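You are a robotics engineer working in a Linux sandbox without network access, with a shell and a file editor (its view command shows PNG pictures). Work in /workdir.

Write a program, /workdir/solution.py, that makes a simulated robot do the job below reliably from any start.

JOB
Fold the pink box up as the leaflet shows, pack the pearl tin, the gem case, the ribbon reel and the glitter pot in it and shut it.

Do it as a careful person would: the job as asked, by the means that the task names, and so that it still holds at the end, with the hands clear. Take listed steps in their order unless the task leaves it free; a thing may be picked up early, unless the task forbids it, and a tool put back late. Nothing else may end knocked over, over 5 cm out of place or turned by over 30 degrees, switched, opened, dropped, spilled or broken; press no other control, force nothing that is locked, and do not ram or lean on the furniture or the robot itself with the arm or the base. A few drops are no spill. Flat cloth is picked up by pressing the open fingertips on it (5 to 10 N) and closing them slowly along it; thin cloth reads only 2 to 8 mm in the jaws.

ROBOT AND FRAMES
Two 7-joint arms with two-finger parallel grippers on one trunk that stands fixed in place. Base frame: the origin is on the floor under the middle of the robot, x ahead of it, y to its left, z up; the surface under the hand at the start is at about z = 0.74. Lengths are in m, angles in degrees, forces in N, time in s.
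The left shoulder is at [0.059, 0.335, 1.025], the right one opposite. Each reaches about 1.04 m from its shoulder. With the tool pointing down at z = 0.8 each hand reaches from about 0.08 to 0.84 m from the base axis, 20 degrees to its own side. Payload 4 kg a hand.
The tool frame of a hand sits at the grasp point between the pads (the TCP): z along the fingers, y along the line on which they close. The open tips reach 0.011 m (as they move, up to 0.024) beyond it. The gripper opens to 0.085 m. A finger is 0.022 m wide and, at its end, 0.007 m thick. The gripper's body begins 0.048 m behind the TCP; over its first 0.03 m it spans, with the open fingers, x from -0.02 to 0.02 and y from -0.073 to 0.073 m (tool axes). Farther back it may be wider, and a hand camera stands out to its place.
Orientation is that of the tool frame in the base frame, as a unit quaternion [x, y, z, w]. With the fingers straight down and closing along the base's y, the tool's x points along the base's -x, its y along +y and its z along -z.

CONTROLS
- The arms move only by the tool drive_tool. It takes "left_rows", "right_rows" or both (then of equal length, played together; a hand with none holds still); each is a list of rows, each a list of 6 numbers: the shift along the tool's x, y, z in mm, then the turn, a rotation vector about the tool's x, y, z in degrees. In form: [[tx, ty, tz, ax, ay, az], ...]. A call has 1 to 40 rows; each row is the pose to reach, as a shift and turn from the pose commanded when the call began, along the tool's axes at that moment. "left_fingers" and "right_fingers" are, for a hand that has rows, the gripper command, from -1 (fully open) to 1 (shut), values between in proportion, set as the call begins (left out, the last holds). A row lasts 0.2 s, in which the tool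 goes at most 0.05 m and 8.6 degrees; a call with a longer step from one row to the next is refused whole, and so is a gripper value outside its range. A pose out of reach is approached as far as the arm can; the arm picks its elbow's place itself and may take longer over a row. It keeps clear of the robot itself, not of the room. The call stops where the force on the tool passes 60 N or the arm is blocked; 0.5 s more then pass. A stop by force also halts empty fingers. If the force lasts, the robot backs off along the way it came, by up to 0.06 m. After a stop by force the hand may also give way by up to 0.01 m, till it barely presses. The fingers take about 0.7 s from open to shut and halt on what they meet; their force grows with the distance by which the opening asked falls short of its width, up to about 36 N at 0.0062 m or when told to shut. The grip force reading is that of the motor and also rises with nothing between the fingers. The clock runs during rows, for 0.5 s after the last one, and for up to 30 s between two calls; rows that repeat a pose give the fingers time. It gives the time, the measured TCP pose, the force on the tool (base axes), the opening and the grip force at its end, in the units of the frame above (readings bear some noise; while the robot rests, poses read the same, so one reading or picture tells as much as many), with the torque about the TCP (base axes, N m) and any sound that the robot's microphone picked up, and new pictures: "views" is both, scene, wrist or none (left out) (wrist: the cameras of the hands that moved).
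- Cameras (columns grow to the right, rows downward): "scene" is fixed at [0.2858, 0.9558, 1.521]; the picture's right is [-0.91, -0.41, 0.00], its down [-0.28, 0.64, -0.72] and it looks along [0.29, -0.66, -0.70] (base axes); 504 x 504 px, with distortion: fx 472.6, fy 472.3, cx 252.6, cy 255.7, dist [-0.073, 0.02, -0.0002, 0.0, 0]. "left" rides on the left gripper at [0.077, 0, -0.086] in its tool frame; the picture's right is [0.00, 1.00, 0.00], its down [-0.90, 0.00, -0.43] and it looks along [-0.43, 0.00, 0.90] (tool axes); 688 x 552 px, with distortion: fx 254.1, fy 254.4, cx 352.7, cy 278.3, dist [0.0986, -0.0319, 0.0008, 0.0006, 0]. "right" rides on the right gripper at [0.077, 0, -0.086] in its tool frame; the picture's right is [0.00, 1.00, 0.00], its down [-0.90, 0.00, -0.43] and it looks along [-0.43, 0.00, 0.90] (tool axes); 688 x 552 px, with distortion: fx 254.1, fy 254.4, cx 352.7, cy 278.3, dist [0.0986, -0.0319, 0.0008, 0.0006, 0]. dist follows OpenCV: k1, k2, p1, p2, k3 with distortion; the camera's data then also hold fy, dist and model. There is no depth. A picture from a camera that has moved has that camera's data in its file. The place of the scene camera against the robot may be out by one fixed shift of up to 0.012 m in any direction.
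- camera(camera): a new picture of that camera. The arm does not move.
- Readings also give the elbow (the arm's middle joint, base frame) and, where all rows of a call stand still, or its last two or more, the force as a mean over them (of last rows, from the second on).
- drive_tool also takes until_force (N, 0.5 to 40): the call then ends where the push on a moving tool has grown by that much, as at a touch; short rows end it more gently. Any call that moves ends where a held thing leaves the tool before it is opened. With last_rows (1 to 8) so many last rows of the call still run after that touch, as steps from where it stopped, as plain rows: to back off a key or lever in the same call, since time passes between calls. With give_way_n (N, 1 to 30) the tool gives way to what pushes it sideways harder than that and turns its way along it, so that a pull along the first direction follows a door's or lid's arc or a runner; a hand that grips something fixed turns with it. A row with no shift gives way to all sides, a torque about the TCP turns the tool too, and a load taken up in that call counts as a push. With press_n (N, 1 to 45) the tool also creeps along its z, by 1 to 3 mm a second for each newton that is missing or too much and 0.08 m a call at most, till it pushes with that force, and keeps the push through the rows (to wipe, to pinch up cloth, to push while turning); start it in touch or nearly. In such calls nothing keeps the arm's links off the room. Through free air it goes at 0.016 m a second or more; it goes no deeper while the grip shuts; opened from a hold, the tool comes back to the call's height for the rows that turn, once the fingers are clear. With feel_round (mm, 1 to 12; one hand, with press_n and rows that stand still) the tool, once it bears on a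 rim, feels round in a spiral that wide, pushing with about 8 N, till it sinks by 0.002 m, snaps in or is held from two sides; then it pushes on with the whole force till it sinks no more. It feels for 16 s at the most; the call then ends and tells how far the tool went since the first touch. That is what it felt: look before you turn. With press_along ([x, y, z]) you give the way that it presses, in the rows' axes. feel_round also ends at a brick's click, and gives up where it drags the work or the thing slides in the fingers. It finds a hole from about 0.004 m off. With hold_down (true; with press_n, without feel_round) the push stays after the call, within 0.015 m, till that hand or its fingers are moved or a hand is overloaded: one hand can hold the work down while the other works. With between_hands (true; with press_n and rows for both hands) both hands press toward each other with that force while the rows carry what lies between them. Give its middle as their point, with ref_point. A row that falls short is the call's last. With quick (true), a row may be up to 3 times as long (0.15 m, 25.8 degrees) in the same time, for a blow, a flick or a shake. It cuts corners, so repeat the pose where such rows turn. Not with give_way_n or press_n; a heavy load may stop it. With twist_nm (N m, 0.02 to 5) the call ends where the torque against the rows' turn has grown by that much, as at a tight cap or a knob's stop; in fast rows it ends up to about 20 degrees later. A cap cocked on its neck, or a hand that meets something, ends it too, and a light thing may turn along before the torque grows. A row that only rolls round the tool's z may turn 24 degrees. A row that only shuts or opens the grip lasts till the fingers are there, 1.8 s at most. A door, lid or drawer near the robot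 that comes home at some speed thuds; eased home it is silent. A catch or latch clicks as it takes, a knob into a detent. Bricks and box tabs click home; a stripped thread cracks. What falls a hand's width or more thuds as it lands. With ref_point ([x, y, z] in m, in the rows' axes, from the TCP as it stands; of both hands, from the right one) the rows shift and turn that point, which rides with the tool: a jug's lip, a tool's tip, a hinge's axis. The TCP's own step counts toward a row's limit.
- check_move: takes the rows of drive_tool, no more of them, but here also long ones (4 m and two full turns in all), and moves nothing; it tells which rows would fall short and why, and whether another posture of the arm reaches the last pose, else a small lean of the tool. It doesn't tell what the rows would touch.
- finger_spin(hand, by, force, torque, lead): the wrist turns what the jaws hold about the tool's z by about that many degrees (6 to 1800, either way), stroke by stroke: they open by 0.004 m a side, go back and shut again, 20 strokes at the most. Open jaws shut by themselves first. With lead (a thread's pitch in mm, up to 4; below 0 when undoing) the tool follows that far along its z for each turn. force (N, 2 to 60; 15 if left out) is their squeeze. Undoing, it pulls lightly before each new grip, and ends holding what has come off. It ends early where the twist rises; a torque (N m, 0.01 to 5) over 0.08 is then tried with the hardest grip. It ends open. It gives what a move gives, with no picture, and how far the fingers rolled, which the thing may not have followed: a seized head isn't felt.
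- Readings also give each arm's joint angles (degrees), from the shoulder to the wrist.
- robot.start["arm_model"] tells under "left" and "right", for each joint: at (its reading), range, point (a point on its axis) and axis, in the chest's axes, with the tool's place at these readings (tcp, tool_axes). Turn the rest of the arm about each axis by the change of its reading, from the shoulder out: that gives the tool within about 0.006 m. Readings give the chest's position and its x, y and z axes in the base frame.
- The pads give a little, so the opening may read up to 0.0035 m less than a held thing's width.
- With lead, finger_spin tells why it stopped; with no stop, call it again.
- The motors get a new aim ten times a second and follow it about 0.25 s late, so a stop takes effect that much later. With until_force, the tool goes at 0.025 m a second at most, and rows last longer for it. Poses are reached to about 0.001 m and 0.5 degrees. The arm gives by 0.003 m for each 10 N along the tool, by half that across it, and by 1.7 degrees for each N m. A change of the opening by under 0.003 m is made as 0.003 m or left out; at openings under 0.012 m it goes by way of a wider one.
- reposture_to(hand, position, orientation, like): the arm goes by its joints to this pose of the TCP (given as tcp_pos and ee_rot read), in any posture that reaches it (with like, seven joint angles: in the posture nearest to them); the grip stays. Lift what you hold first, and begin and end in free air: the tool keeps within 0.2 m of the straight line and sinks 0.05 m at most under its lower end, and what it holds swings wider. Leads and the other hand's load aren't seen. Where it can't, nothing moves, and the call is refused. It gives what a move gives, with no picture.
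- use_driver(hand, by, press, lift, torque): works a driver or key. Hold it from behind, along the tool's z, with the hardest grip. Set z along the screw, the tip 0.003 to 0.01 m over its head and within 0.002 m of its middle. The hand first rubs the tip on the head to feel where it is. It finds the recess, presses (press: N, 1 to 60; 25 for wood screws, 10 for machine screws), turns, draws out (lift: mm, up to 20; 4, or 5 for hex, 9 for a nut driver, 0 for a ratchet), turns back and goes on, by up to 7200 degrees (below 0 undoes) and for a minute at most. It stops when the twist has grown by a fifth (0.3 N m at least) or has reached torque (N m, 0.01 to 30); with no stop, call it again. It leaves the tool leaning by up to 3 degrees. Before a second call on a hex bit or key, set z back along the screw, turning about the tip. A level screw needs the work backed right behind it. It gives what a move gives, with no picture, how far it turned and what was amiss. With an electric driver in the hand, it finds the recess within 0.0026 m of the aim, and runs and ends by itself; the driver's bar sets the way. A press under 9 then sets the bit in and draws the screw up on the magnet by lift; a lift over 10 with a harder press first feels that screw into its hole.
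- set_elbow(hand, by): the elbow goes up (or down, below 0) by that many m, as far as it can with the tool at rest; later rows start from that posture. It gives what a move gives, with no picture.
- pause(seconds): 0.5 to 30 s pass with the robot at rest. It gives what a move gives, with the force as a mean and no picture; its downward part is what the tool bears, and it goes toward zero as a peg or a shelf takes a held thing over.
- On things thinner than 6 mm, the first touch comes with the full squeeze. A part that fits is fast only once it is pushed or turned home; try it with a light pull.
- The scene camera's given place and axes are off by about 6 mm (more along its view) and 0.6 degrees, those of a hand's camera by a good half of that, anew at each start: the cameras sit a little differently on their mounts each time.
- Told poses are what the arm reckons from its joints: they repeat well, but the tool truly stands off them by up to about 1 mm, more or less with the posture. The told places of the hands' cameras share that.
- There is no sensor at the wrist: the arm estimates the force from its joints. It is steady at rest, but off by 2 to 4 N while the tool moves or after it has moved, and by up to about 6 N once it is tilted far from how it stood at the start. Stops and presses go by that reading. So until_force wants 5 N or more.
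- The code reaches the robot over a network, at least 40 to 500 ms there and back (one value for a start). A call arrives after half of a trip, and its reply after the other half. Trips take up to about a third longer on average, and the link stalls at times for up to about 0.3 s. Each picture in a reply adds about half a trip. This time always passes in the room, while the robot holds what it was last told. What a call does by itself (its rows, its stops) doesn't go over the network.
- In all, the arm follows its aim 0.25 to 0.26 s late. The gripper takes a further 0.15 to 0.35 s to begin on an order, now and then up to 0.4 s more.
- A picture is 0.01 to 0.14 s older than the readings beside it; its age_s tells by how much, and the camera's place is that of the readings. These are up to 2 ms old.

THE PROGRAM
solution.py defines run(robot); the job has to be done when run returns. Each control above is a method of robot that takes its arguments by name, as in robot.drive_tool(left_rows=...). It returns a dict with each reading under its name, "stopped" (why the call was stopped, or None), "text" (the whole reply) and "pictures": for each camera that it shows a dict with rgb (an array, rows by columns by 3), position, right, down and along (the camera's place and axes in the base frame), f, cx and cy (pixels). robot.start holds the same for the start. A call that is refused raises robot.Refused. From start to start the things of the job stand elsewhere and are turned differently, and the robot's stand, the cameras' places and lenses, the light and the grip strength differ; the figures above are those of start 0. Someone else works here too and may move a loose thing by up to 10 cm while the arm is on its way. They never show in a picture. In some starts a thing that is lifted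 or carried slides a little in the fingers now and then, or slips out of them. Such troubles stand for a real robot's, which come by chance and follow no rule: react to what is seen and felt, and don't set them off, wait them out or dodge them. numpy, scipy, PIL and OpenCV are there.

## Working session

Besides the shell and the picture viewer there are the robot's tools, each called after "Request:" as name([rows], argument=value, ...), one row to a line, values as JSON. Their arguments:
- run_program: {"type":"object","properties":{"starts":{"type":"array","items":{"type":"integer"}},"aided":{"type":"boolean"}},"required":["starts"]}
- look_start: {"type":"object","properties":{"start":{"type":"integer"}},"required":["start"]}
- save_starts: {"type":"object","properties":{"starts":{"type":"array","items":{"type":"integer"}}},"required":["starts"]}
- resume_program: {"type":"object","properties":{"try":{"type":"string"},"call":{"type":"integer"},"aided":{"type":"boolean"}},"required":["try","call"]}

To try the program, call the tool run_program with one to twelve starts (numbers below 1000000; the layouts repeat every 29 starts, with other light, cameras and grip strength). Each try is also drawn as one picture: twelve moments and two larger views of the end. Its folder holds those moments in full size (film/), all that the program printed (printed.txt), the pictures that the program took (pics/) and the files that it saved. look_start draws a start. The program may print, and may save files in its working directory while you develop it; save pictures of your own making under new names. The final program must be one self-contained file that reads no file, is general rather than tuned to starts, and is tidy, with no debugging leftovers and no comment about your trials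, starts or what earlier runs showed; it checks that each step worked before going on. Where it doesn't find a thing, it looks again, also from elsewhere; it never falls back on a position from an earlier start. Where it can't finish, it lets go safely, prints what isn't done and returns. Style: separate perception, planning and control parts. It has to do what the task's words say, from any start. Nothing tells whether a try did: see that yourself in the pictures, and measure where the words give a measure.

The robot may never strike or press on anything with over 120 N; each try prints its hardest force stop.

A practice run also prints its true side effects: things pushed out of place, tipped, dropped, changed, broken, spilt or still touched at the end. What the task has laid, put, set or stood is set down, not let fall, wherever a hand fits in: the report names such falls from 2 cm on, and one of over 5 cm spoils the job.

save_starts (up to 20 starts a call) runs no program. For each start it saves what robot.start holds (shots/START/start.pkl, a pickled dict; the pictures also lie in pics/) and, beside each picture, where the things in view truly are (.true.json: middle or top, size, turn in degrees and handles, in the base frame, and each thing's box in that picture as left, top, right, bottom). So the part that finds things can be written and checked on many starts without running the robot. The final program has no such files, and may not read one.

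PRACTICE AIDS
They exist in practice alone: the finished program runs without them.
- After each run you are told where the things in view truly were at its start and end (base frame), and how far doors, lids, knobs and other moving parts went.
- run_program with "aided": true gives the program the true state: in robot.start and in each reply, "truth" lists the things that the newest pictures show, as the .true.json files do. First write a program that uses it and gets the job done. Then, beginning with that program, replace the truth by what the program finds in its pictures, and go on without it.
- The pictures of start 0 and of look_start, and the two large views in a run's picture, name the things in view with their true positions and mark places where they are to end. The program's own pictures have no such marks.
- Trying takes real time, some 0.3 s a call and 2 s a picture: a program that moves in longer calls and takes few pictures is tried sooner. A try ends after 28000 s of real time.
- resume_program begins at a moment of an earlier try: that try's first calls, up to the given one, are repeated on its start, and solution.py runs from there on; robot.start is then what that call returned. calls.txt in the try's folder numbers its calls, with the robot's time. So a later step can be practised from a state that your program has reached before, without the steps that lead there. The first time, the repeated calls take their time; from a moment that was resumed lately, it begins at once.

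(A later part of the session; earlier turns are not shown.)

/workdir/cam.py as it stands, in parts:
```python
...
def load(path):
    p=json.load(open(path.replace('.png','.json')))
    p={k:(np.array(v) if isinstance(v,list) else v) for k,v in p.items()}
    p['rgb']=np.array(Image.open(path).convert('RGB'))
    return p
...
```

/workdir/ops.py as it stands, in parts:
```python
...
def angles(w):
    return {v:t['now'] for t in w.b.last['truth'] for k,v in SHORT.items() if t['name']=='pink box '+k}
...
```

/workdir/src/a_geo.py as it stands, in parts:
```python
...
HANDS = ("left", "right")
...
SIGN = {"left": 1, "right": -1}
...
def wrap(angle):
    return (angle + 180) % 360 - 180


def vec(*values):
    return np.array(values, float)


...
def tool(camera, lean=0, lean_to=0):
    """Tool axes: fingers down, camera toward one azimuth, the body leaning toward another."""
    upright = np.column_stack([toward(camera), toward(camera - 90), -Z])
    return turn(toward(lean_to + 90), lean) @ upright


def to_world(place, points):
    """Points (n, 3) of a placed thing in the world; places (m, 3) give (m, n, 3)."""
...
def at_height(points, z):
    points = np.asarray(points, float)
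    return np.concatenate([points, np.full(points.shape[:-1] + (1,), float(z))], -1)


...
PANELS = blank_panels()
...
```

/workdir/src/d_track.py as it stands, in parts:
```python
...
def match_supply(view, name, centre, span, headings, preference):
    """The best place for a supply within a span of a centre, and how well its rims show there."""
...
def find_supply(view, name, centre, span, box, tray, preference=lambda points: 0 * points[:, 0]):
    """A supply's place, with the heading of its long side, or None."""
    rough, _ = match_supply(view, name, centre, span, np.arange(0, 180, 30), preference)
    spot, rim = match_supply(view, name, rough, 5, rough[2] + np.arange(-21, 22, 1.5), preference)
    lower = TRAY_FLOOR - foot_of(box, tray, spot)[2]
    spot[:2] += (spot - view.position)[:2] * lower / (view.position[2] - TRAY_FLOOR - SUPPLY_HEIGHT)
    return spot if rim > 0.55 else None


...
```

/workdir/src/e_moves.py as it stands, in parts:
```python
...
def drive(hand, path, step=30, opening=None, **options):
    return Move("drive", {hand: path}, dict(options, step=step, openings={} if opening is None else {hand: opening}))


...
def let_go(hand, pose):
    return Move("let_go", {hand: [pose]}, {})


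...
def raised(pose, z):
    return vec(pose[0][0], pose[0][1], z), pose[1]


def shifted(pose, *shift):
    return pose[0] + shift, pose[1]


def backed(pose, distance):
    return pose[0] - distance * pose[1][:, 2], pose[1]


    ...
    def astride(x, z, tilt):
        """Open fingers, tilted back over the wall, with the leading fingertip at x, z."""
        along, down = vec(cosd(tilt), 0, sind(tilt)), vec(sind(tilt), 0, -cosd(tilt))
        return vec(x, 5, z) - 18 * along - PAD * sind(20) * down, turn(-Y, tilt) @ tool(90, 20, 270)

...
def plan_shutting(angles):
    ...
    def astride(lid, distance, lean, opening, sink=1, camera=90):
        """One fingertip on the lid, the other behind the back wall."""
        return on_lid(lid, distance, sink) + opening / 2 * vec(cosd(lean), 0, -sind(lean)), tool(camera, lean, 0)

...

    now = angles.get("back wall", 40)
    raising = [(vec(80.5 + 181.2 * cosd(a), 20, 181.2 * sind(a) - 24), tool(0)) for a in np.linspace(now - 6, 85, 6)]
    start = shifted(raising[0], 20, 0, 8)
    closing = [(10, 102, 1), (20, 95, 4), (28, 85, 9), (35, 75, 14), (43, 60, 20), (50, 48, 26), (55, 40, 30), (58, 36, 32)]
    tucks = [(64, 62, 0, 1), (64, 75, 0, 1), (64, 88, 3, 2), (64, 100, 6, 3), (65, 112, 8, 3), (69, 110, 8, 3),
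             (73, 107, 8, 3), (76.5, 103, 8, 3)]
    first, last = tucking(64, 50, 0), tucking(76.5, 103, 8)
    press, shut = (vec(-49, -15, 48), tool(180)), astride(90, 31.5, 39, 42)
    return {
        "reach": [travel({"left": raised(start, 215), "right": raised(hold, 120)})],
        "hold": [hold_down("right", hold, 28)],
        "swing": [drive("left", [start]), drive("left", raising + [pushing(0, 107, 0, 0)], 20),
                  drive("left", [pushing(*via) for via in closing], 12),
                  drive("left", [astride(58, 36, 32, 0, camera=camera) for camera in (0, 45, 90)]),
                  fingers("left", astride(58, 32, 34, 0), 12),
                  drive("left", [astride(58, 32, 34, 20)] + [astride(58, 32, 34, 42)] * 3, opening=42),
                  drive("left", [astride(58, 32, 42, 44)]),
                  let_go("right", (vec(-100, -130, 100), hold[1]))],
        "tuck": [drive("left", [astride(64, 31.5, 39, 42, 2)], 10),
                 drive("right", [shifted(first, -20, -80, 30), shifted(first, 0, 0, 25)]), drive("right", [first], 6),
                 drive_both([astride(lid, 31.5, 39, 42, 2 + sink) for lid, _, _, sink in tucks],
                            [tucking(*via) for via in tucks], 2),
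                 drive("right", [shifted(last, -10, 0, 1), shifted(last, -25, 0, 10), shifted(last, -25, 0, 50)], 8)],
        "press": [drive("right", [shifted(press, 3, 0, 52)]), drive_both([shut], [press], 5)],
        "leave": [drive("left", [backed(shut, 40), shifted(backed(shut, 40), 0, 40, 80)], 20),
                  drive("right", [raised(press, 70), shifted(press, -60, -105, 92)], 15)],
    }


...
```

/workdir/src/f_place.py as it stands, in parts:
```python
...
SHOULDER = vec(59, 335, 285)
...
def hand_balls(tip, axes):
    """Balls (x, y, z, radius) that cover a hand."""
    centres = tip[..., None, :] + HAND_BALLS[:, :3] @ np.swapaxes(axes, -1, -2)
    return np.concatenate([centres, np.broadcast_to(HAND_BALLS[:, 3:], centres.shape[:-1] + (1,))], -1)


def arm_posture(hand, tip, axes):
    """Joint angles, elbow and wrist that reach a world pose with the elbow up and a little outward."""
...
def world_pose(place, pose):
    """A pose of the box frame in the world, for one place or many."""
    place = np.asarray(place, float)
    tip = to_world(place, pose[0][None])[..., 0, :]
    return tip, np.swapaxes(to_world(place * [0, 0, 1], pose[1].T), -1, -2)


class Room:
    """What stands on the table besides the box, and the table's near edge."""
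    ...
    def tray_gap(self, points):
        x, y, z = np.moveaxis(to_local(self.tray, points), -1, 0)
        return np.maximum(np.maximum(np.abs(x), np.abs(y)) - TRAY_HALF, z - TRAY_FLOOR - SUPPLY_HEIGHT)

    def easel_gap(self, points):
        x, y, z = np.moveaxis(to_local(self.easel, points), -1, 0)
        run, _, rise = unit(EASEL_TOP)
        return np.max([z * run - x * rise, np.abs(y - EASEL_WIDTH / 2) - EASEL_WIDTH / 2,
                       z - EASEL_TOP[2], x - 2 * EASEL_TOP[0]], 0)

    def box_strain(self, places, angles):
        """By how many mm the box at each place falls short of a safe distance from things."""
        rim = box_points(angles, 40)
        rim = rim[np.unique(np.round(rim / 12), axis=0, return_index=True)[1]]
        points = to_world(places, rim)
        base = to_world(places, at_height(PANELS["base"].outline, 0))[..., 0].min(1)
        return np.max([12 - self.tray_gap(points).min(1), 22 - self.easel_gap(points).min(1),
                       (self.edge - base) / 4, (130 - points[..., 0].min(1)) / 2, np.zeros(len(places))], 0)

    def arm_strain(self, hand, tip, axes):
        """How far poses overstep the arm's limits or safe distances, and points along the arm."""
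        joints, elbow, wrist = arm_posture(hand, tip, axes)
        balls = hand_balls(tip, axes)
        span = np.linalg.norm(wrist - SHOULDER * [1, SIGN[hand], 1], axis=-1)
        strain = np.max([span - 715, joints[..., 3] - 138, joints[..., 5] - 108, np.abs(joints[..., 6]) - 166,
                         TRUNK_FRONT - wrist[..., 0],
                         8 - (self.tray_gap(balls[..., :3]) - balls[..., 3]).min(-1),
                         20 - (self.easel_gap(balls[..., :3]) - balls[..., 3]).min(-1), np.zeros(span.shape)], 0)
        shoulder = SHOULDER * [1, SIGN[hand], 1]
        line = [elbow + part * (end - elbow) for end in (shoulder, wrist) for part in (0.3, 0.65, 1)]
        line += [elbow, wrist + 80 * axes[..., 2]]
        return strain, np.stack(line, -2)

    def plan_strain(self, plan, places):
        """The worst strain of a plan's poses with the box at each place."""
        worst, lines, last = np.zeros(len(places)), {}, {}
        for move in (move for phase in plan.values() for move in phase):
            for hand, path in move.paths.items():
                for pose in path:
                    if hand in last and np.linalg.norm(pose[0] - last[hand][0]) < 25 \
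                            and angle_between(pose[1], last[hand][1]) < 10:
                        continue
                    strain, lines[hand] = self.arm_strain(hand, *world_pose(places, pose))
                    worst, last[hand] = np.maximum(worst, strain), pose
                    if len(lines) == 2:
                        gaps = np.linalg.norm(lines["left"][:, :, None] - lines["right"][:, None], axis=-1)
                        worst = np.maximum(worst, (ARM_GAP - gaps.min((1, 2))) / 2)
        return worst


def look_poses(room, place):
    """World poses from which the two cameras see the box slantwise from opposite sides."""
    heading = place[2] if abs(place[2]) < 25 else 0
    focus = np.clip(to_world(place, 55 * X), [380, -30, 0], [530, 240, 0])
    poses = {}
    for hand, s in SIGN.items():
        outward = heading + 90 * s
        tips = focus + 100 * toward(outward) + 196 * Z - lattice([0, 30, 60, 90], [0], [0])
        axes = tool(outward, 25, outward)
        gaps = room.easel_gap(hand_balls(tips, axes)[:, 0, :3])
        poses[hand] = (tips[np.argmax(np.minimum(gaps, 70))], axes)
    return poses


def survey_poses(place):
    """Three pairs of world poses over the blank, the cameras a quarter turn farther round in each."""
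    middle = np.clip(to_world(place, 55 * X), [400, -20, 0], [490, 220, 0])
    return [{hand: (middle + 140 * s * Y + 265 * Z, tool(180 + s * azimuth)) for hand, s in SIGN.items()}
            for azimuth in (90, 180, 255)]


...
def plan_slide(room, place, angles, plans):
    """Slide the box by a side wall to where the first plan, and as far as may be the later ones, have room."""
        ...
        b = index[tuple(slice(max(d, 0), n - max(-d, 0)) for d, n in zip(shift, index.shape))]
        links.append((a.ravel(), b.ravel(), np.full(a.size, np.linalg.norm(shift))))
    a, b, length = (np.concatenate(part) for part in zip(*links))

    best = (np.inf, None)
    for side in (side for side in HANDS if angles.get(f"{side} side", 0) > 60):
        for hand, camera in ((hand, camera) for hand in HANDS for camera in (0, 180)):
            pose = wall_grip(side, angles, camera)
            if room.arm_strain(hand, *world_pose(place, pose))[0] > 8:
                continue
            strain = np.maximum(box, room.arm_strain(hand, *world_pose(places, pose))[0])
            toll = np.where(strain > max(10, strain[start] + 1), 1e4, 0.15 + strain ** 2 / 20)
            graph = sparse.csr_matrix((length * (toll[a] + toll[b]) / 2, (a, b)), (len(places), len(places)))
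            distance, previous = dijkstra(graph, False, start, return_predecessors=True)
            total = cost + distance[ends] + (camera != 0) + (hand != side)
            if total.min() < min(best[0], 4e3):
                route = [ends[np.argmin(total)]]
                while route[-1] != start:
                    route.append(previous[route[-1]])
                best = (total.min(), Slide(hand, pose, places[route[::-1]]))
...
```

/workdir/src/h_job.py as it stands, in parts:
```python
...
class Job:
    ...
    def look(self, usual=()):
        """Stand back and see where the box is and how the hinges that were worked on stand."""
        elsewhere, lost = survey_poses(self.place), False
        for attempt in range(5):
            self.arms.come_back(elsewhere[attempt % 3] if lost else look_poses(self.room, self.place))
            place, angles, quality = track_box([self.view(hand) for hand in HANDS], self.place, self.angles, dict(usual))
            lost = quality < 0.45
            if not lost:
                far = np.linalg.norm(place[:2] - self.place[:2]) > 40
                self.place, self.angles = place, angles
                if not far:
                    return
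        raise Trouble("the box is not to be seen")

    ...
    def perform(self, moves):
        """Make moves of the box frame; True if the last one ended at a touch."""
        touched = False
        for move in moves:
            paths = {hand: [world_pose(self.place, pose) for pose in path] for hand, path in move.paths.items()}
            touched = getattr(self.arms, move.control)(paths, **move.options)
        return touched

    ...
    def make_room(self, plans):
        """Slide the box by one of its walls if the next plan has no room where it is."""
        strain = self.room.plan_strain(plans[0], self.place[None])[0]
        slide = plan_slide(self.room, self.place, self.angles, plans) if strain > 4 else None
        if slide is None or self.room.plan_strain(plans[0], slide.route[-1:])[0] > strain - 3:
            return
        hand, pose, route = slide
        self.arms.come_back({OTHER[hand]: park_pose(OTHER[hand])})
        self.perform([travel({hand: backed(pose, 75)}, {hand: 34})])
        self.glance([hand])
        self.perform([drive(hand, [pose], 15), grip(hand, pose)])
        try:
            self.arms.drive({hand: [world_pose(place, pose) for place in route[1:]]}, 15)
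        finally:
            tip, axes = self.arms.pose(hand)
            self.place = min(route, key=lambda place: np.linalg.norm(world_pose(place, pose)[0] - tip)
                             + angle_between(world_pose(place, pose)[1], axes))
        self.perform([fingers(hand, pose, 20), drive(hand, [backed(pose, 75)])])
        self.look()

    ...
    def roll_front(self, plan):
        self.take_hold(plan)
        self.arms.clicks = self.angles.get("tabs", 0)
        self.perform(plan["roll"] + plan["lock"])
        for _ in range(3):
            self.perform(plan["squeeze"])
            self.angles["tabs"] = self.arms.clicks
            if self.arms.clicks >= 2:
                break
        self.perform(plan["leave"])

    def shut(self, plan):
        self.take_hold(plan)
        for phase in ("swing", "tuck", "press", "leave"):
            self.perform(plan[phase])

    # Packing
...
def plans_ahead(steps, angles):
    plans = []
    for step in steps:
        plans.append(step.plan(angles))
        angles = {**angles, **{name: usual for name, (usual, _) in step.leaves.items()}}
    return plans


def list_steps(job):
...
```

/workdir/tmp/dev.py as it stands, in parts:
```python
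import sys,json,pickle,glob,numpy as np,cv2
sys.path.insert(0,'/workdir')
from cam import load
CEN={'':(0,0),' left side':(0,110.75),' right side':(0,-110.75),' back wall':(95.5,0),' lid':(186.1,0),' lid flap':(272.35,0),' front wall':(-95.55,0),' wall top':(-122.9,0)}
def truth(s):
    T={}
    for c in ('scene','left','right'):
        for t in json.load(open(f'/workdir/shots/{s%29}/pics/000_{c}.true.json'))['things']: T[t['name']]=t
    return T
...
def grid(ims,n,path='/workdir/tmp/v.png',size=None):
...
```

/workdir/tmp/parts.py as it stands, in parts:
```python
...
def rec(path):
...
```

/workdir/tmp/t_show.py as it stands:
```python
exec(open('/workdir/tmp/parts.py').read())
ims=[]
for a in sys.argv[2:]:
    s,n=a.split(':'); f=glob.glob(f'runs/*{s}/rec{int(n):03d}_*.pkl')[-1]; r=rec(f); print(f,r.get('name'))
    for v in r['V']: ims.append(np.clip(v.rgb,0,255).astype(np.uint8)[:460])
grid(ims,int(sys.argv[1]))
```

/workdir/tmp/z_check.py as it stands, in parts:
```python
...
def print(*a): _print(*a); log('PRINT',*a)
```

```bash
cd /workdir; for s in 82 79 75; do echo == $s; grep survey runs/065_start$s/log.txt; grep -A30 "BW [0-9]*/[34][0-9] *$" runs/065_start$s/log.txt | head -1;  awk '/supplies/{n=NR} {a[NR]=$0} END{for(i=n+1;i<=NR;i++)print a[i]}' runs/065_start$s/log.txt | cut -c1-330; done; echo == 76; cut -c1-200 runs/065_start76/log.txt
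```

```text
== 82
31s survey [572. 125. 131.] err [ 0.7 -0.8 -0.2] tray [ 478. -218.  -18.] q0.57 err [ 1. -3.] easel [859. 248.   4.] edge 349.0
833s 34 look [428 151   2] err [ 1.2  1.8 -0.4] q0.55 BW 41/40 
1010s 57 look [428 151   3] err [ 1.   1.6 -0.3] q0.60  
1048s 59 look [458 152  18] err [ 1.6  0.7 -0.2] q0.56  
1116s 61 look [393 142  18] err [ 1.7  2.3 -0.8] q0.49 BW 51/49 LID 26/28 FLAP 55/64 
1123s 62 look [391 143  19] err [-0.4  2.9  0.1] q0.51 BW 50/49 LID 27/28 FLAP 75/64 
1165s REACH drive_tool ["right hand out of reach, approached as far as the arm can: row 8 (row 8: the arm would meet the robot's body; short by 0.019 m and 0.0 degrees)"] [[-1.0, 58.0, -16.0, 75.0, -6.0, 82.0, -119.0], [96.0, 46.0, 69.0, 98.0, -46.0, 69.0, -175.0]]
1165s PRINT shut the lid: right hand out of reach, approached as far as the arm can: row 8 (row 8: the arm would meet the robot's body; short by 0.019 m and 0.0 deg
1180s 64 look [352 131  21] err [ 2.7 -0.   0.2] q0.55 BW 50/50 LID 33/34 FLAP 80/64 
1187s 65 look [349 134  21] err [ 0.4  3.2 -0.4] q0.55 BW 51/50 LID 32/34 FLAP 68/64 
1229s REACH drive_tool ["right hand out of reach, approached as far as the arm can: row 7 (row 7: the arm would meet the robot's body; short by 0.021 m and 0.0 degrees)"] [[-5.0, 55.0, -24.0, 86.0, -2.0, 75.0, -124.0], [101.0, 38.0, 68.0, 108.0, -41.0, 62.0, -175.0]]
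1229s PRINT shut the lid: right hand out of reach, approached as far as the arm can: row 7 (row 7: the arm would meet the robot's body; short by 0.021 m and 0.0 deg
1244s 67 look [240 267  64] err [-59.9  41.8 -17.1] q0.01 BW 89/88 LID 94/46 FLAP 86/64 
1256s 68 look [475 240  17] err [175.4  14.8 -63.8] q0.00 BW 91/88 LID 94/46 FLAP 86/64 
1270s 69 look [333 118  42] err [  33.4 -106.8  -38.3] q0.11 BW 76/88 LID 37/46 FLAP 85/64 
1284s 70 look [241 258  23] err [-58.6  33.2 -57.6] q0.08 BW 76/88 LID 6/46 FLAP 86/64 
1299s 71 look [282 249  48] err [-17.9  24.1 -33. ] q0.03 BW 91/88 LID 96/46 FLAP 86/64 
1299s PRINT Giving up: the box is not to be seen. Not done: shut the lid
== 79
35s survey [442.  52. 117.] err [ 0.1  0.5 -0.2] tray [ 364. -206.  -32.] q0.55 err [ 2. -1.] easel [745. 155.  17.] edge 196.0
723s 30 look [400  66   6] err [ 0.8 -0.5  0.2] q0.62 BW 39/39 
878s 53 look [400  66   6] err [ 1.2 -0.3  0.1] q0.63  
913s REACH drive_tool ["right hand out of reach, approached as far as the arm can: row 7 (row 7: the arm would meet the robot's body; short by 0.026 m and 1.0 degrees)"] [[16.0, 64.0, -8.0, 58.0, -10.0, 93.0, -116.0], [100.0, 40.0, 77.0, 114.0, -45.0, 63.0, -175.0]]
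913s PRINT shut the lid: right hand out of reach, approached as far as the arm can: row 7 (row 7: the arm would meet the robot's body; short by 0.026 m and 1.0 deg
926s 55 look [394  67   9] err [31.   3.9  0.4] q0.26 BW 69/49 LID 22/33 FLAP 79/48 
941s 56 look [381  67   8] err [17.7  3.9 -0. ] q0.46 BW 70/49 LID 12/33 FLAP 48/48 
954s 57 glance moved False [-17.7  -3.9   0. ]
980s REACH drive_tool ["right hand out of reach, approached as far as the arm can: row 7 (row 7: the arm would meet the robot's body; short by 0.026 m and 1.0 degrees)"] [[13.0, 61.0, -13.0, 65.0, -8.0, 88.0, -119.0], [102.0, 38.0, 77.0, 117.0, -44.0, 61.0, -175.0]]
980s PRINT shut the lid: right hand out of reach, approached as far as the arm can: row 7 (row 7: the arm would meet the robot's body; short by 0.026 m and 1.0 deg
993s 58 look [334  60  10] err [ 1.2 -0.4  0.1] q0.56 BW 50/49 LID 32/33 FLAP 80/48 
1000s 59 look [334  60  11] err [0.9 0.4 0.3] q0.56 BW 51/49 LID 31/33 FLAP 87/48 
1032s 61 look [378 152  -5] err [-0.9  0.7 -0.3] q0.54  
1109s 63 look [377 153  -3] err [ 0.4 -0.1 -0.2] q0.76 BW 87/88 LID 94/94 FLAP 86/86 
== 75
34s survey [399. 144.   3.] err [-0.5 -0.1  0.4] tray [ 358. -124.    2.] q0.46 err [ 4. -4.] easel [708. 357.   3.] edge 196.0
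714s 32 look [400 163   3] err [-0.9 -0.   0.2] q0.62 BW 40/40 
870s 55 look [400 163   3] err [-0.8  0.   0.2] q0.62  
939s 57 look [401 166   5] err [ 0.6  0.1 -0.4] q0.54 BW 55/52 LID 49/53 FLAP 69/16 
955s 58 glance moved True [  6.4 -18.1  -1.4]
955s PRINT shut the lid: the box has been moved
967s 59 look [408 145   4] err [ 0.2  1.  -0.1] q0.58 BW 53/52 LID 51/53 FLAP 44/26 
985s 60 glance moved False [  1.8 -10.   -2.8]
999s 61 look [382 144  -8] err [-0.9  0.6 -0.6] q0.57  
1071s 63 look [384 145  -4] err [-0.3 -0.6 -0.6] q0.56 BW 52/52 LID 56/57 FLAP 55/49 
1129s STOP drive_tool stopped in row 3 (left hand): the held thing left the tool; the commanded pose is now the measured one
1151s 65 look [386 150  -2] err [-0.1 -0.6 -0.1] q0.59 BW 54/52 LID 59/61 FLAP 51/44 
1151s PRINT Giving up: it does not come right. Not done: shut the lid
== 76
36s survey [456. 266.  51.] err [-0.1 -0.4  0.1] tray [376. -18.   5.] q0.67 err [-1. -3.] easel [490. 564. -18.] edge 196.0
41s 2 look [456 265  51] err [-0.4 -1.   0. ] q0.95  
95s 4 look [459 266  52] err [-0.5  0.  -0.4] q0.88 LS 91/86 LFE -15/-10 LBE -18/-10 
124s STOP drive_tool stopped in row 2 (right hand): the arm was blocked; the commanded pose is now the measured one
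134s 6 look [445 281   2] err [0.2 0.2 0.1] q0.93  
180s 8 look [446 283   2] err [ 0.3  0.6 -0.2] q0.81 RS 87/87 RFE -11/-12 RBE -13/-12 
205s 10 look [448 284   3] err [ 0.5 -0.1 -0.4] q0.77 LFE 72/72 
230s 12 look [448 284   2] err [ 0.7  0.2 -0.4] q0.77 RFE 77/76 
297s 14 look [450 284   2] err [ 0.8  0.2 -0.2] q0.79 FW 21/21 IW 49/51 clicks 0
362s 16 look [451 283   2] err [ 0.9  0.1 -0.1] q0.72 FW 90/90 WT 86/82 IW 92/97 clicks 2
428s 18 look [452 283   2] err [ 0.6 -0.4 -0.2] q0.71 FW 90/89 WT 86/87 IW 92/92 clicks 0
491s 20 look [452 283   2] err [ 1.4  0.1 -0.3] q0.71 FW 90/89 WT 86/87 IW 92/92 clicks 0
557s 22 look [454 283   1] err [ 0.7 -0.5 -0.1] q0.72 FW 91/89 WT 86/88 IW 92/92 clicks 0
557s PRINT Giving up: it does not come right. Not done: roll the front wall and lock it, turn in the left back ear, turn in the right back ear, crease the left wing, crease the right wing, crease the 
```

```bash
cd /workdir; ls runs/065_start82/film runs/065_start75/film runs/065_start79/film | tr '\n' ' '; awk '$2>1046 && $2<1120' runs/065_start82/calls.txt | tr '\n' ';' | sed 's/ s drive_tool//g'; echo; for s in 71 73 74 77 78 80 83; do grep " look " runs/065_start$s/log.txt | tail -2 | cut -c1-120; done; OMP_NUM_THREADS=1 python3 tmp/t_show.py 2 065_start75:55 065_start75:57 065_start75:65
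```

```text
runs/065_start75/film: 00_0s.png 01_34s.png 02_88s.png 03_146s.png 04_206s.png 05_290s.png 06_358s.png 07_501s.png 08_692s.png 09_854s.png 10_998s.png 11_1151s.png  runs/065_start79/film: 00_0s.png 01_36s.png 02_87s.png 03_133s.png 04_191s.png 05_267s.png 06_333s.png 07_479s.png 08_661s.png 09_828s.png 10_969s.png 11_1110s.png  runs/065_start82/film: 00_0s.png 01_32s.png 02_74s.png 03_149s.png 04_221s.png 05_306s.png 06_432s.png 07_603s.png 08_785s.png 09_966s.png 10_1132s.png 11_1300s.png 467 1046.7 s reposture_to;468 1047.7;469 1047.9 s camera;470 1048.3 s camera;471 1051.1;472 1053.2 s reposture_to;473 1055.9 s reposture_to;474 1058.1;475 1058.4 s camera;476 1058.8 s camera;477 1060.8;478 1062.3;479 1064.1;480 1067.4;481 1071.0;482 1074.3;483 1075.8;484 1077.4;485 1078.3;486 1079.6;487 1081.1;488 1082.1;489 1085.1;490 1086.8;491 1094.4;492 1097.1;493 1098.3;494 1101.2;495 1103.3;496 1106.5;497 1108.6;498 1110.1;499 1112.2 s reposture_to;500 1115.5 s reposture_to;501 1116.5;502 1116.7 s camera;503 1117.1 s camera;
840s 53 look [395 164   1] err [ 0.9 -0.1  0.2] q0.59  
912s 55 look [394 168   2] err [ 0.2 -0.2 -0. ] q0.75 BW 88/88 LID 94/94 FLAP 86/86 
892s 59 look [410 198  -1] err [-0.2  0.9  0.1] q0.61  
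968s 61 look [409 200   0] err [-0.  -0.2 -0.4] q0.75 BW 88/88 LID 93/94 FLAP 86/86 
837s 53 look [401 205  -2] err [0.4 0.9 0.1] q0.59  
912s 55 look [400 207  -1] err [0.9 0.1 0. ] q0.78 BW 87/88 LID 94/94 FLAP 86/86 
843s 53 look [397 170   0] err [0.1 0.1 0.3] q0.63  
922s 55 look [396 172   1] err [ 0.7 -0.9 -0.4] q0.73 BW 88/88 LID 94/94 FLAP 86/86 
1035s 58 look [408 171   2] err [ 1.   1.3 -0.1] q0.58  
1113s 60 look [405 176   4] err [-0.3  1.1 -0.2] q0.79 BW 88/88 LID 93/93 FLAP 86/87 
980s 58 look [371 142   4] err [-0.6  1.   0.1] q0.61  
1066s 60 look [369 146   7] err [ 0.9  0.4 -0.4] q0.81 BW 88/88 LID 93/94 FLAP 86/86 
852s 52 look [412 174  -1] err [-0.8  0.5  0. ] q0.57  
925s 54 look [412 175   0] err [ 0.6  0.2 -0.1] q0.80 BW 87/88 LID 94/94 FLAP 86/86 
runs/065_start75/rec055_look.pkl None
runs/065_start75/rec057_look.pkl None
runs/065_start75/rec065_look.pkl None
```

View /workdir/tmp/v.png

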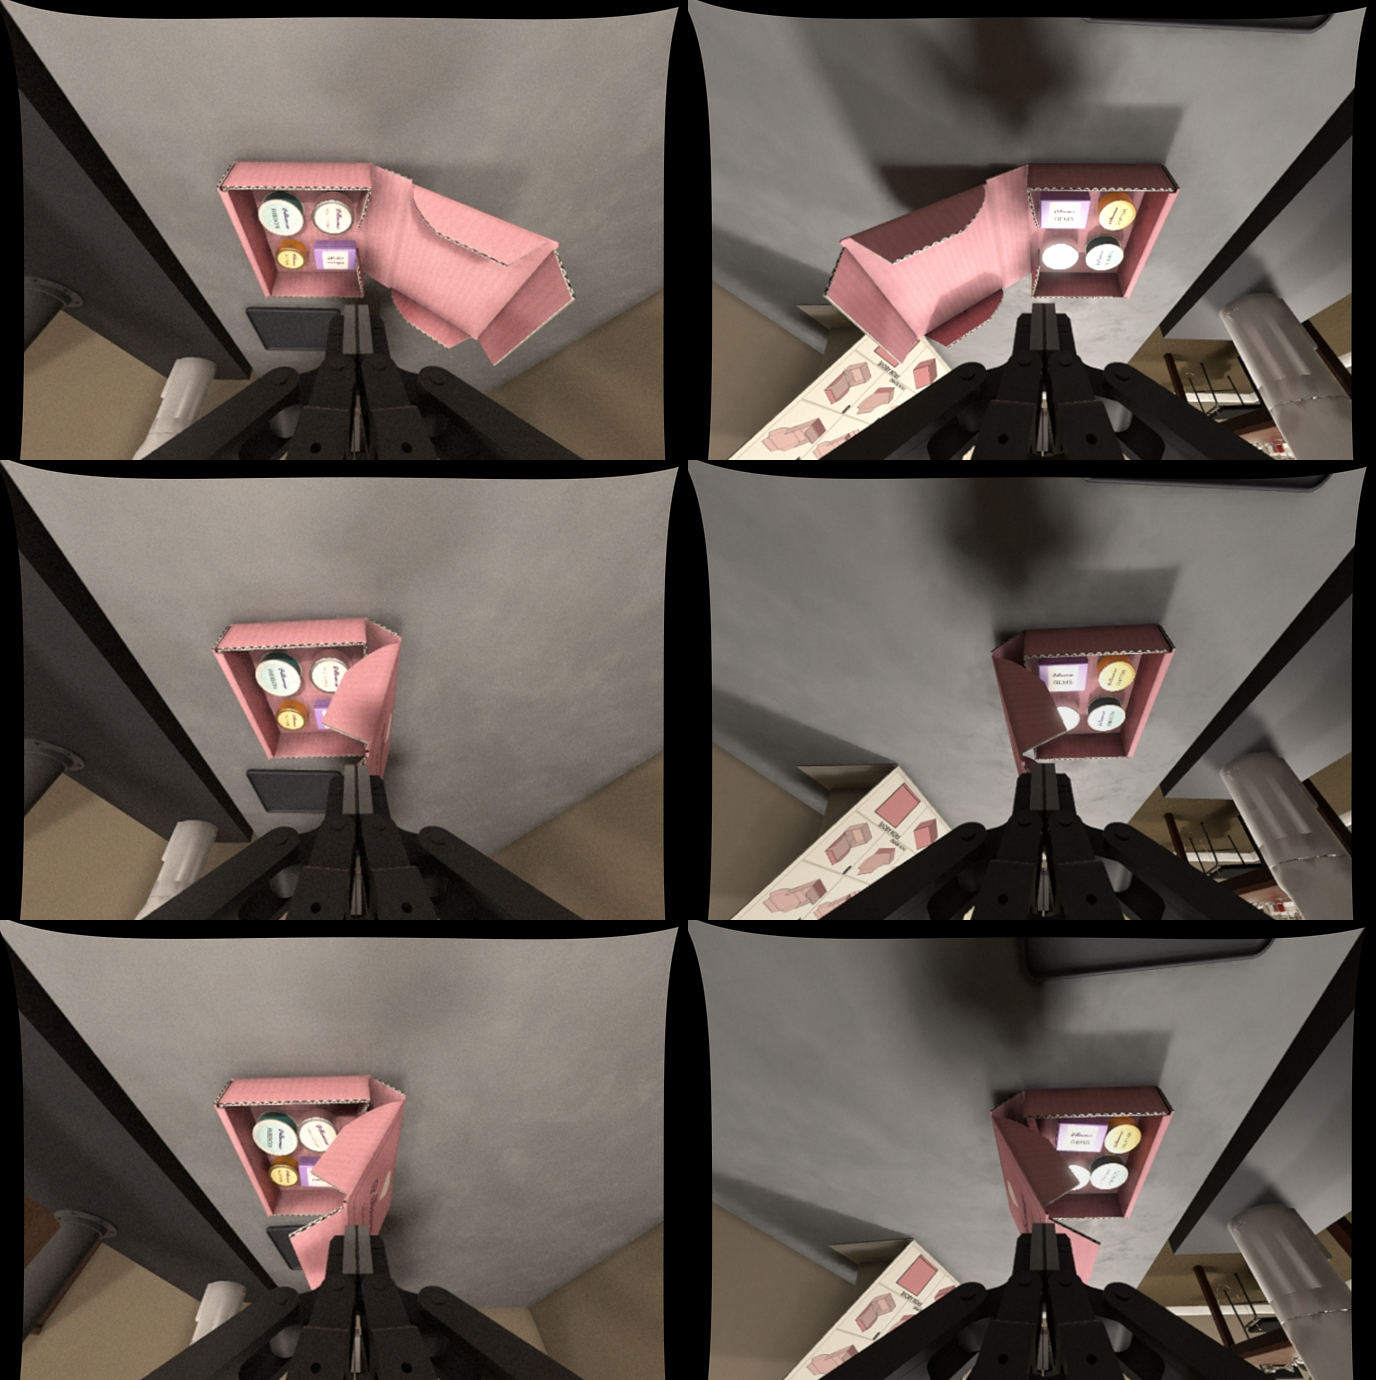

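```bash
cd /workdir; grep -A4 DROP runs/065_start81/log.txt | cut -c1-160; grep -A5 DROP runs/065_start83/log.txt | cut -c1-160; grep -A9 DROP runs/065_start80/log.txt | cut -c1-160; grep -h " near 30" runs/065_start*/log.txt | awk '{$1="";$2="";print}' | tr '\n' ';' | sed 's/near 30//g' | cut -c1-1500; echo; grep -B2 -A3 "slipping" runs/065_start78/log.txt runs/065_start82/log.txt | cut -c1-170
```

```text
788s DROP pearl tin [  29. -286.   72.]
788s PRINT pearl tin: dropped on purpose
794s 38 supplies pea[  -3 -228]e2 gem[  41 -306]e2 rib[  15 -421]e3 gli[  85 -376]e3
799s 39 near 12 pearl tin None
799s PRINT pearl tin: it has been moved
765s DROP gem case [ 27. -41.  72.]
765s PRINT gem case: dropped on purpose
771s 40 supplies pea[30 33]e1 gem[ 24 -43]e2 rib[  -2 -376]e2 gli[  78 -391]e4
775s 41 near 12 gem case None
775s PRINT gem case: it has been moved
783s 43 supplies pea[30 33]e1 gem[ 23 -43]e3 rib[  -2 -376]e2 gli[  78 -391]e4
846s DROP ribbon reel [ -29. -113.   72.]
846s PRINT ribbon reel: dropped on purpose
853s 44 supplies pea[28 33]e1 gem[ 28 -39]e1 rib[ -34 -115]e5 gli[  81 -354]e3
865s 45 near 12 ribbon reel [-1.9  3.3]
871s PRINT ribbon reel: something is in the fingers' way
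881s 46 glance moved True [-18.5 -11.7   1.6]
881s PRINT pack the supplies: the box has been moved
891s 47 look [371 142   4] err [-1.1  1.5  0.1] q0.66  
905s 49 supplies pea[30 34]e2 gem[ 27 -39]e1 rib[ -19 -115]e0 gli[  91 -347]e4
917s 50 near 12 ribbon reel [-1.9 -0. ]
   pearl tin [0.4 0.9];   gem case None;   ribbon reel [-0.6 -0.1];   glitter pot [-0.6 -0.1];   glitter pot None;   pearl tin [0.2 0.6];   gem case [-1.8 0.6];   gem case [-1.8 1.6];   ribbon reel [-0.8 -0.4];   glitter pot [1.2 0.6];   pearl tin [-0. 3.9];   gem case [-3. 3.9];   ribbon reel [-4. 0.9];   glitter pot [-2. 1.9];   glitter pot [-0.6 2.2];   pearl tin [-0.4 -1.2];   gem case [2.6 1.8];   gem case None;   ribbon reel [-1.4 -0.2];   glitter pot [-0.4 -0.2];   pearl tin [0.9 1.5];   gem case [-0.1 -0.5];   gem case None;   ribbon reel [-2.1 -0.5];   glitter pot [-1.1 -0.5];   pearl tin [-0.8 0.5];   pearl tin None;   gem case [-0.8 -0.5];   ribbon reel [-2.8 -1.5];   glitter pot None;   pearl tin [-1.7 -0.4];   gem case [-0.7 0.6];   ribbon reel [-0.7 0.6];   glitter pot [-2.7 0.6];   glitter pot [-1.7 -0.4];   pearl tin [ 3.3 -0.5];   gem case [3.3 1.5];   ribbon reel [-0.7 0.5];   ribbon reel None;   glitter pot [1.4 1.4];   pearl tin [ 1.6 -0.4];   pearl tin [1.3 2.8];   gem case [2.3 0.8];   gem case [ 0.3 -0.2];   ribbon reel [1.3 0.8];   glitter pot [-0.7 0.8];   pearl tin None;   gem case None;   ribbon reel [-1.9 0.3];   glitter pot None;

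runs/065_start78/log.txt-36s survey [523. 234. -46.] err [-0.5  0.2 -0.3] tray [ 482. -118.   30.] q0.54 err [-3. -1.] easel [689. 314.   0.] edge 295.0
runs/065_start78/log.txt-43s 2 look [524 235 -46] err [ 0.5  1.  -0.4] q0.96  
runs/065_start78/log.txt:88s PRINT fold up the left side: the card's edge keeps slipping off the fingers
runs/065_start78/log.txt-107s 4 look [526 237 -46] err [-0.3  0.8 -0.1] q0.95 LS 24/26 LFE -5/-0 LBE -2/0 
runs/065_start78/log.txt-171s 6 look [528 239 -46] err [ 0.7  0.9 -0.2] q0.93 LS 85/86 LFE -19/-10 LBE 21/-10 
runs/065_start78/log.txt-247s 8 look [533 242 -47] err [ 0.6  0.8 -0.2] q0.81 RS 85/86 RFE -11/-11 RBE 5/-11 
--
runs/065_start82/log.txt-510s 20 look [480  98  -1] err [ 1.4 -1.7  0.1] q0.61 LBE 103/100 
runs/065_start82/log.txt-552s 22 look [480  99  -2] err [ 1.4 -0.4  0. ] q0.62 RBE 102/103 
runs/065_start82/log.txt:589s PRINT crease the left wing: the card's edge keeps slipping off the fingers
runs/065_start82/log.txt-598s 24 look [483 101  -2] err [ 0.8  0.7 -0.2] q0.60 LW 7/5 
runs/065_start82/log.txt-636s 26 look [486 100  -2] err [ 1.8 -2.   0.1] q0.59 LW 100/102 
runs/065_start82/log.txt-676s 28 look [424 146   3] err [ 0.5 -1.4  0.1] q0.64  
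```

```bash
cd /workdir; OMP_NUM_THREADS=1 python3 - <<'E'
exec(open('/workdir/tmp/parts.py').read())
ims=[]
for f in ('065_start81/rec039','065_start83/rec041','065_start71/rec0*'):
  for g in sorted(glob.glob(f'runs/{f}_near.pkl'))[:4]:
    r=rec(g); v=r['V'][0]; c=1000*np.array(r['T'][r['name']]['centre'][:2])
    rough,q0=match_supply(v,r['name'],r['centre'],r['span'],np.arange(0,180,30),lambda p:0*p[:,0]); sp,q=match_supply(v,r['name'],rough,5,rough[2]+np.arange(-21,22,1.5),lambda p:0*p[:,0])
    print(g,r['name'],r['span'],np.round(sp[:2]-c,1),'%.2f %.2f'%(q0,q))
    ims.append(np.clip(v.rgb,0,255).astype(np.uint8)[130:450,150:550])
grid(ims,3)
E
```

```text
runs/065_start81/rec039_near.pkl pearl tin 12 [ 3.1 -0.5] 0.48 0.48
runs/065_start83/rec041_near.pkl gem case 12 [-2.1 -0.1] 0.48 0.54
runs/065_start71/rec033_near.pkl pearl tin 12 [ 0.4 -1.1] 0.98 0.98
runs/065_start71/rec034_near.pkl pearl tin 30 [0.4 0.9] 0.68 0.68
runs/065_start71/rec037_near.pkl gem case 12 [-1.6 -0.1] 0.96 0.97
runs/065_start71/rec038_near.pkl gem case 30 [ 0.4 -0.1] 0.55 0.55
```

View /workdir/tmp/v.png

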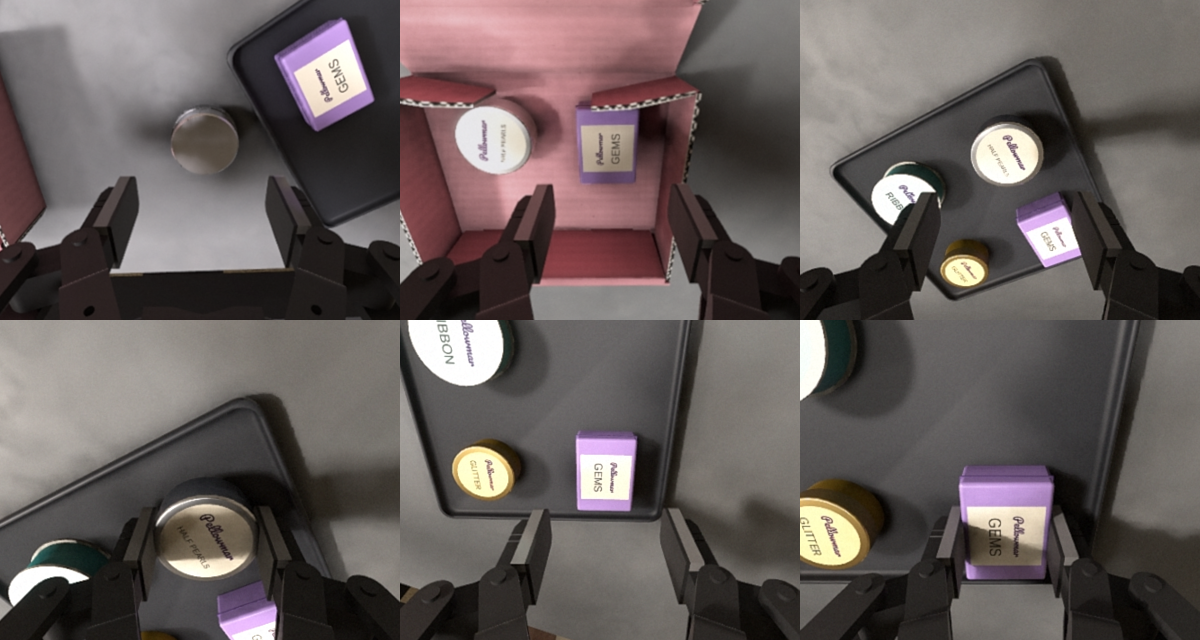

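```bash
cd /workdir; python3 - <<'E'
s=open('src/f_place.py').read()
s=s.replace('''    def arm_strain(self, hand, tip, axes):
        """How far poses overstep the arm's limits or safe distances, and points along the arm."""
        joints, elbow, wrist = arm_posture(hand, tip, axes)
        balls = hand_balls(tip, axes)
        span = np.linalg.norm(wrist - SHOULDER * [1, SIGN[hand], 1], axis=-1)
        strain = np.max([span - 715, joints[..., 3] - 138, joints[..., 5] - 108, np.abs(joints[..., 6]) - 166,
''','''    def arm_strain(self, hand, tip, axes, last_roll=0):
        """How far poses overstep the arm's limits or safe distances, points along the arm, and the wrist's roll."""
        joints, elbow, wrist = arm_posture(hand, tip, axes)
        balls, roll = hand_balls(tip, axes), last_roll + wrap(joints[..., 6] - last_roll)
        span = np.linalg.norm(wrist - SHOULDER * [1, SIGN[hand], 1], axis=-1)
        strain = np.max([span - 715, joints[..., 3] - 138, joints[..., 5] - 108, np.abs(roll) - 166,
''')
s=s.replace("        return strain, np.stack(line, -2)\n","        return strain, np.stack(line, -2), roll\n")
s=s.replace("worst, lines, last = np.zeros(len(places)), {}, {}","worst, lines, last, rolls = np.zeros(len(places)), {}, {}, dict.fromkeys(HANDS, 0)")
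s=s.replace("strain, lines[hand] = self.arm_strain(hand, *world_pose(places, pose))","strain, lines[hand], rolls[hand] = self.arm_strain(hand, *world_pose(places, pose), rolls[hand])")
s=s.replace('''            if room.arm_strain(hand, *world_pose(place, pose))[0] > 8:
                continue
            strain = np.maximum(box, room.arm_strain(hand, *world_pose(places, pose))[0])
''','''            strain, _, roll = room.arm_strain(hand, *world_pose(place, pose))
            if strain > 8:
                continue
            strain = np.maximum(box, room.arm_strain(hand, *world_pose(places, pose), roll)[0])
''')
s=s.replace('''        base = to_world(places, at_height(PANELS["base"].outline, 0))[..., 0].min(1)
        return np.max([12 - self.tray_gap(points).min(1), 22 - self.easel_gap(points).min(1),
                       (self.edge - base) / 4, (130''','''        return np.max([12 - self.tray_gap(points).min(1), 22 - self.easel_gap(points).min(1),
                       self.overhang(places) / 4, (130''')
s=s.replace('''    def box_strain(self, places, angles):''','''    def overhang(self, places):
        return self.edge - to_world(places, at_height(PANELS["base"].outline, 0))[..., 0].min(-1)

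    def box_strain(self, places, angles):''')
s=s.replace('''def look_poses(room, place):
    """World poses from which the two cameras see the box slantwise from opposite sides."""''','''def look_poses(room, place, height):
    """World poses from which the two cameras see the box slantwise from opposite sides."""''').replace("+ 196 * Z - lattice","+ height * Z - lattice")
open('src/f_place.py','w').write(s)

s=open('src/h_job.py').read()
s=s.replace('''        elsewhere, lost = survey_poses(self.place), False
''','''        elsewhere, lost = survey_poses(self.place), False
        height = 235 if "lid" in usual or "lid" in self.angles else 196
''').replace("look_poses(self.room, self.place))","look_poses(self.room, self.place, height))")
s=s.replace("self.place, self.angles = place, angles\n",'self.place, self.angles = place, {**angles, "tabs": self.arms.clicks}\n')
s=s.replace('''        self.arms.clicks = self.angles.get("tabs", 0)
        self.perform(plan["roll"] + plan["lock"])
        for _ in range(3):
            self.perform(plan["squeeze"])
            self.angles["tabs"] = self.arms.clicks
            if self.arms.clicks >= 2:
''','''        clicks = self.arms.clicks
        self.perform(plan["roll"] + plan["lock"])
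        for _ in range(3):
            self.perform(plan["squeeze"])
            if self.arms.clicks >= clicks + 2:
''')
s=s.replace('''        for phase in ("swing", "tuck", "press", "leave"):
            self.perform(plan[phase])
''','''        try:
            for phase in ("swing", "tuck", "press"):
                self.perform(plan[phase])
        finally:
            self.perform(plan["leave"])
''')
s=s.replace('''        """Slide the box by one of its walls if the next plan has no room where it is."""
        strain = self.room.plan_strain(plans[0], self.place[None])[0]
''','''        """Slide the box by one of its walls if the next plan has no room where it is, or it is too near the edge."""
        strain = max(self.room.plan_strain(plans[0], self.place[None])[0], self.room.overhang(self.place) - 25)
''')
open('src/h_job.py','w').write(s)

s=open('src/d_track.py').read()
s=s.replace("    return spot if rim > 0.55 else None","    return spot if rim > (0.55 if span > 20 else 0.4) else None")
open('src/d_track.py','w').write(s)

s=open('src/e_moves.py').read()
s=s.replace('''        "leave": [drive("left", [backed(shut, 40), shifted(backed(shut, 40), 0, 40, 80)], 20),
                  drive("right", [raised(press, 70), shifted(press, -60, -105, 92)], 15)],''','''        "leave": [drive("left", [behind, raised(behind, 235)], 20),
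                  let_go("right", shifted(press, -40, -125, 130))],''')
s=s.replace('''    press, shut = (vec(-49, -15, 48), tool(180)), astride(90, 31.5, 39, 42)
''','''    press, shut = (vec(-49, -15, 48), tool(180)), astride(90, 31.5, 39, 42)
    behind = vec(170, 30, 140), tool(90, 15, 0)
''')
s=s.replace('"left": raised(start, 215)','"left": raised(start, 235)')
open('src/e_moves.py','w').write(s)
E
cat > tmp/t_all.py <<'E'
exec(open('/workdir/tmp/parts.py').read())
L=pickle.load(open('/workdir/tmp/layouts.pkl','rb'))
class J: pass
for s in map(int,sys.argv[1:]):
    j=J(); j.room=Room(L[s]['tray'],L[s]['easel'],L[s]['edge']); j.place=L[s]['box'].copy(); A={}; out=f"{s} edge {L[s]['edge']:.0f} {np.round(j.place).astype(int)}"
    steps=list_steps(j)
    for k,st in enumerate(steps):
        plans=plans_ahead(steps[k:],A); strain=j.room.plan_strain(plans[0],j.place[None])[0]
        sl=plan_slide(j.room,j.place,A,plans) if strain>4 else None
        if sl is not None and j.room.plan_strain(plans[0],sl.route[-1:])[0]<=strain-3:
            j.place=sl.route[-1]; strain=j.room.plan_strain(plans[0],j.place[None])[0]; out+=f" {k}>{np.round(j.place).astype(int)}"
        if strain>2: out+=f" !{k}:{strain:.0f}"
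        A={**A,**{n:u for n,(u,_) in st.leaves.items()}}
    print(out,'over %.0f'%j.room.overhang(j.place),flush=True)
E
export OMP_NUM_THREADS=1; python3 tmp/t_all.py $(seq 0 14) > tmp/o1.txt & python3 tmp/t_all.py $(seq 15 28) > tmp/o2.txt; wait; cat tmp/o1.txt tmp/o2.txt | sed 's/\[ */[/g; s/  */ /g'
```

```text
0 edge 255 [520 167 13] 7>[415 182 -2] over -86
1 edge 150 [530 141 78] !0:3 1>[485 81 -2] 10>[395 156 3] over -169
2 edge 300 [565 209 -39] 1>[445 194 1] 8>[415 194 -4] over -38
3 edge 246 [473 16 4] 1>[518 46 -6] 8>[353 121 -21] over -9
4 edge 243 [520 155 -32] 1>[490 155 -2] 8>[415 185 -2] over -97
5 edge 201 [474 222 -32] 1>[564 177 -7] 7>[414 192 -2] over -138
6 edge 255 [459 120 -9] 1>[444 165 1] !8:3 9>[414 165 1] over -86
7 edge 198 [381 155 12] 2>[486 80 -3] 10>[411 200 -3] over -138
8 edge 306 [498 170 125] 1>[438 140 0] 3>[438 125 5] 10>[408 125 0] over -30
9 edge 198 [382 194 -4] 2>[517 119 -4] 8>[397 134 1] over -125
10 edge 198 [401 259 9] 2>[461 214 -1] 8>[401 199 -1] over -130
11 edge 246 [508 93 -30] 1>[463 93 0] 10>[403 153 0] over -86
12 edge 204 [414 136 -20] 1>[459 136 0] 9>[414 151 0] over -138
13 edge 288 [527 105 24] 2>[512 60 -6] 10>[407 180 -1] over -45
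14 edge 300 [478 159 -2] 1>[448 189 3] 8>[403 189 -2] over -29
15 edge 300 [532 230 -16] 3>[427 200 9] 8>[412 185 -1] over -39
16 edge 252 [494 212 120] 1>[449 137 0] !9:3 10>[404 137 0] over -80
17 edge 222 [400 143 3] 1>[475 128 -2] 9>[415 173 -2] over -119
18 edge 195 [456 265 51] !0:21 1>[441 280 1] 7>[396 190 1] over -128
19 edge 192 [432 195 -30] 1>[507 135 -5] 8>[402 135 0] over -138
20 edge 306 [524 235 -46] 3>[479 100 -1] 9>[404 190 -1] over -25
21 edge 207 [442 52 118] 1>[472 52 -2] 4>[472 52 -7] 10>[352 112 -22] !13:2 over -46
22 edge 198 [374 134 -12] 1>[509 44 -7] 10>[389 149 3] over -116
23 edge 249 [500 104 -20] !1:4 3>[500 59 -5] 10>[410 134 0] over -89
24 edge 354 [571 126 131] 1>[496 66 -4] 10>[451 186 16] 13>[436 186 1] over -10
25 edge 210 [460 168 143] 1>[475 93 -2] 10>[415 168 -2] over -131
26 edge 204 [412 62 -13] 1>[487 77 -3] 10>[412 212 -3] over -132
27 edge 255 [419 163 -27] 1>[479 88 -2] 10>[404 193 -2] over -76
28 edge 198 [489 61 -31] 1>[504 61 -6] 8>[399 121 -1] !10:3 over -129
```

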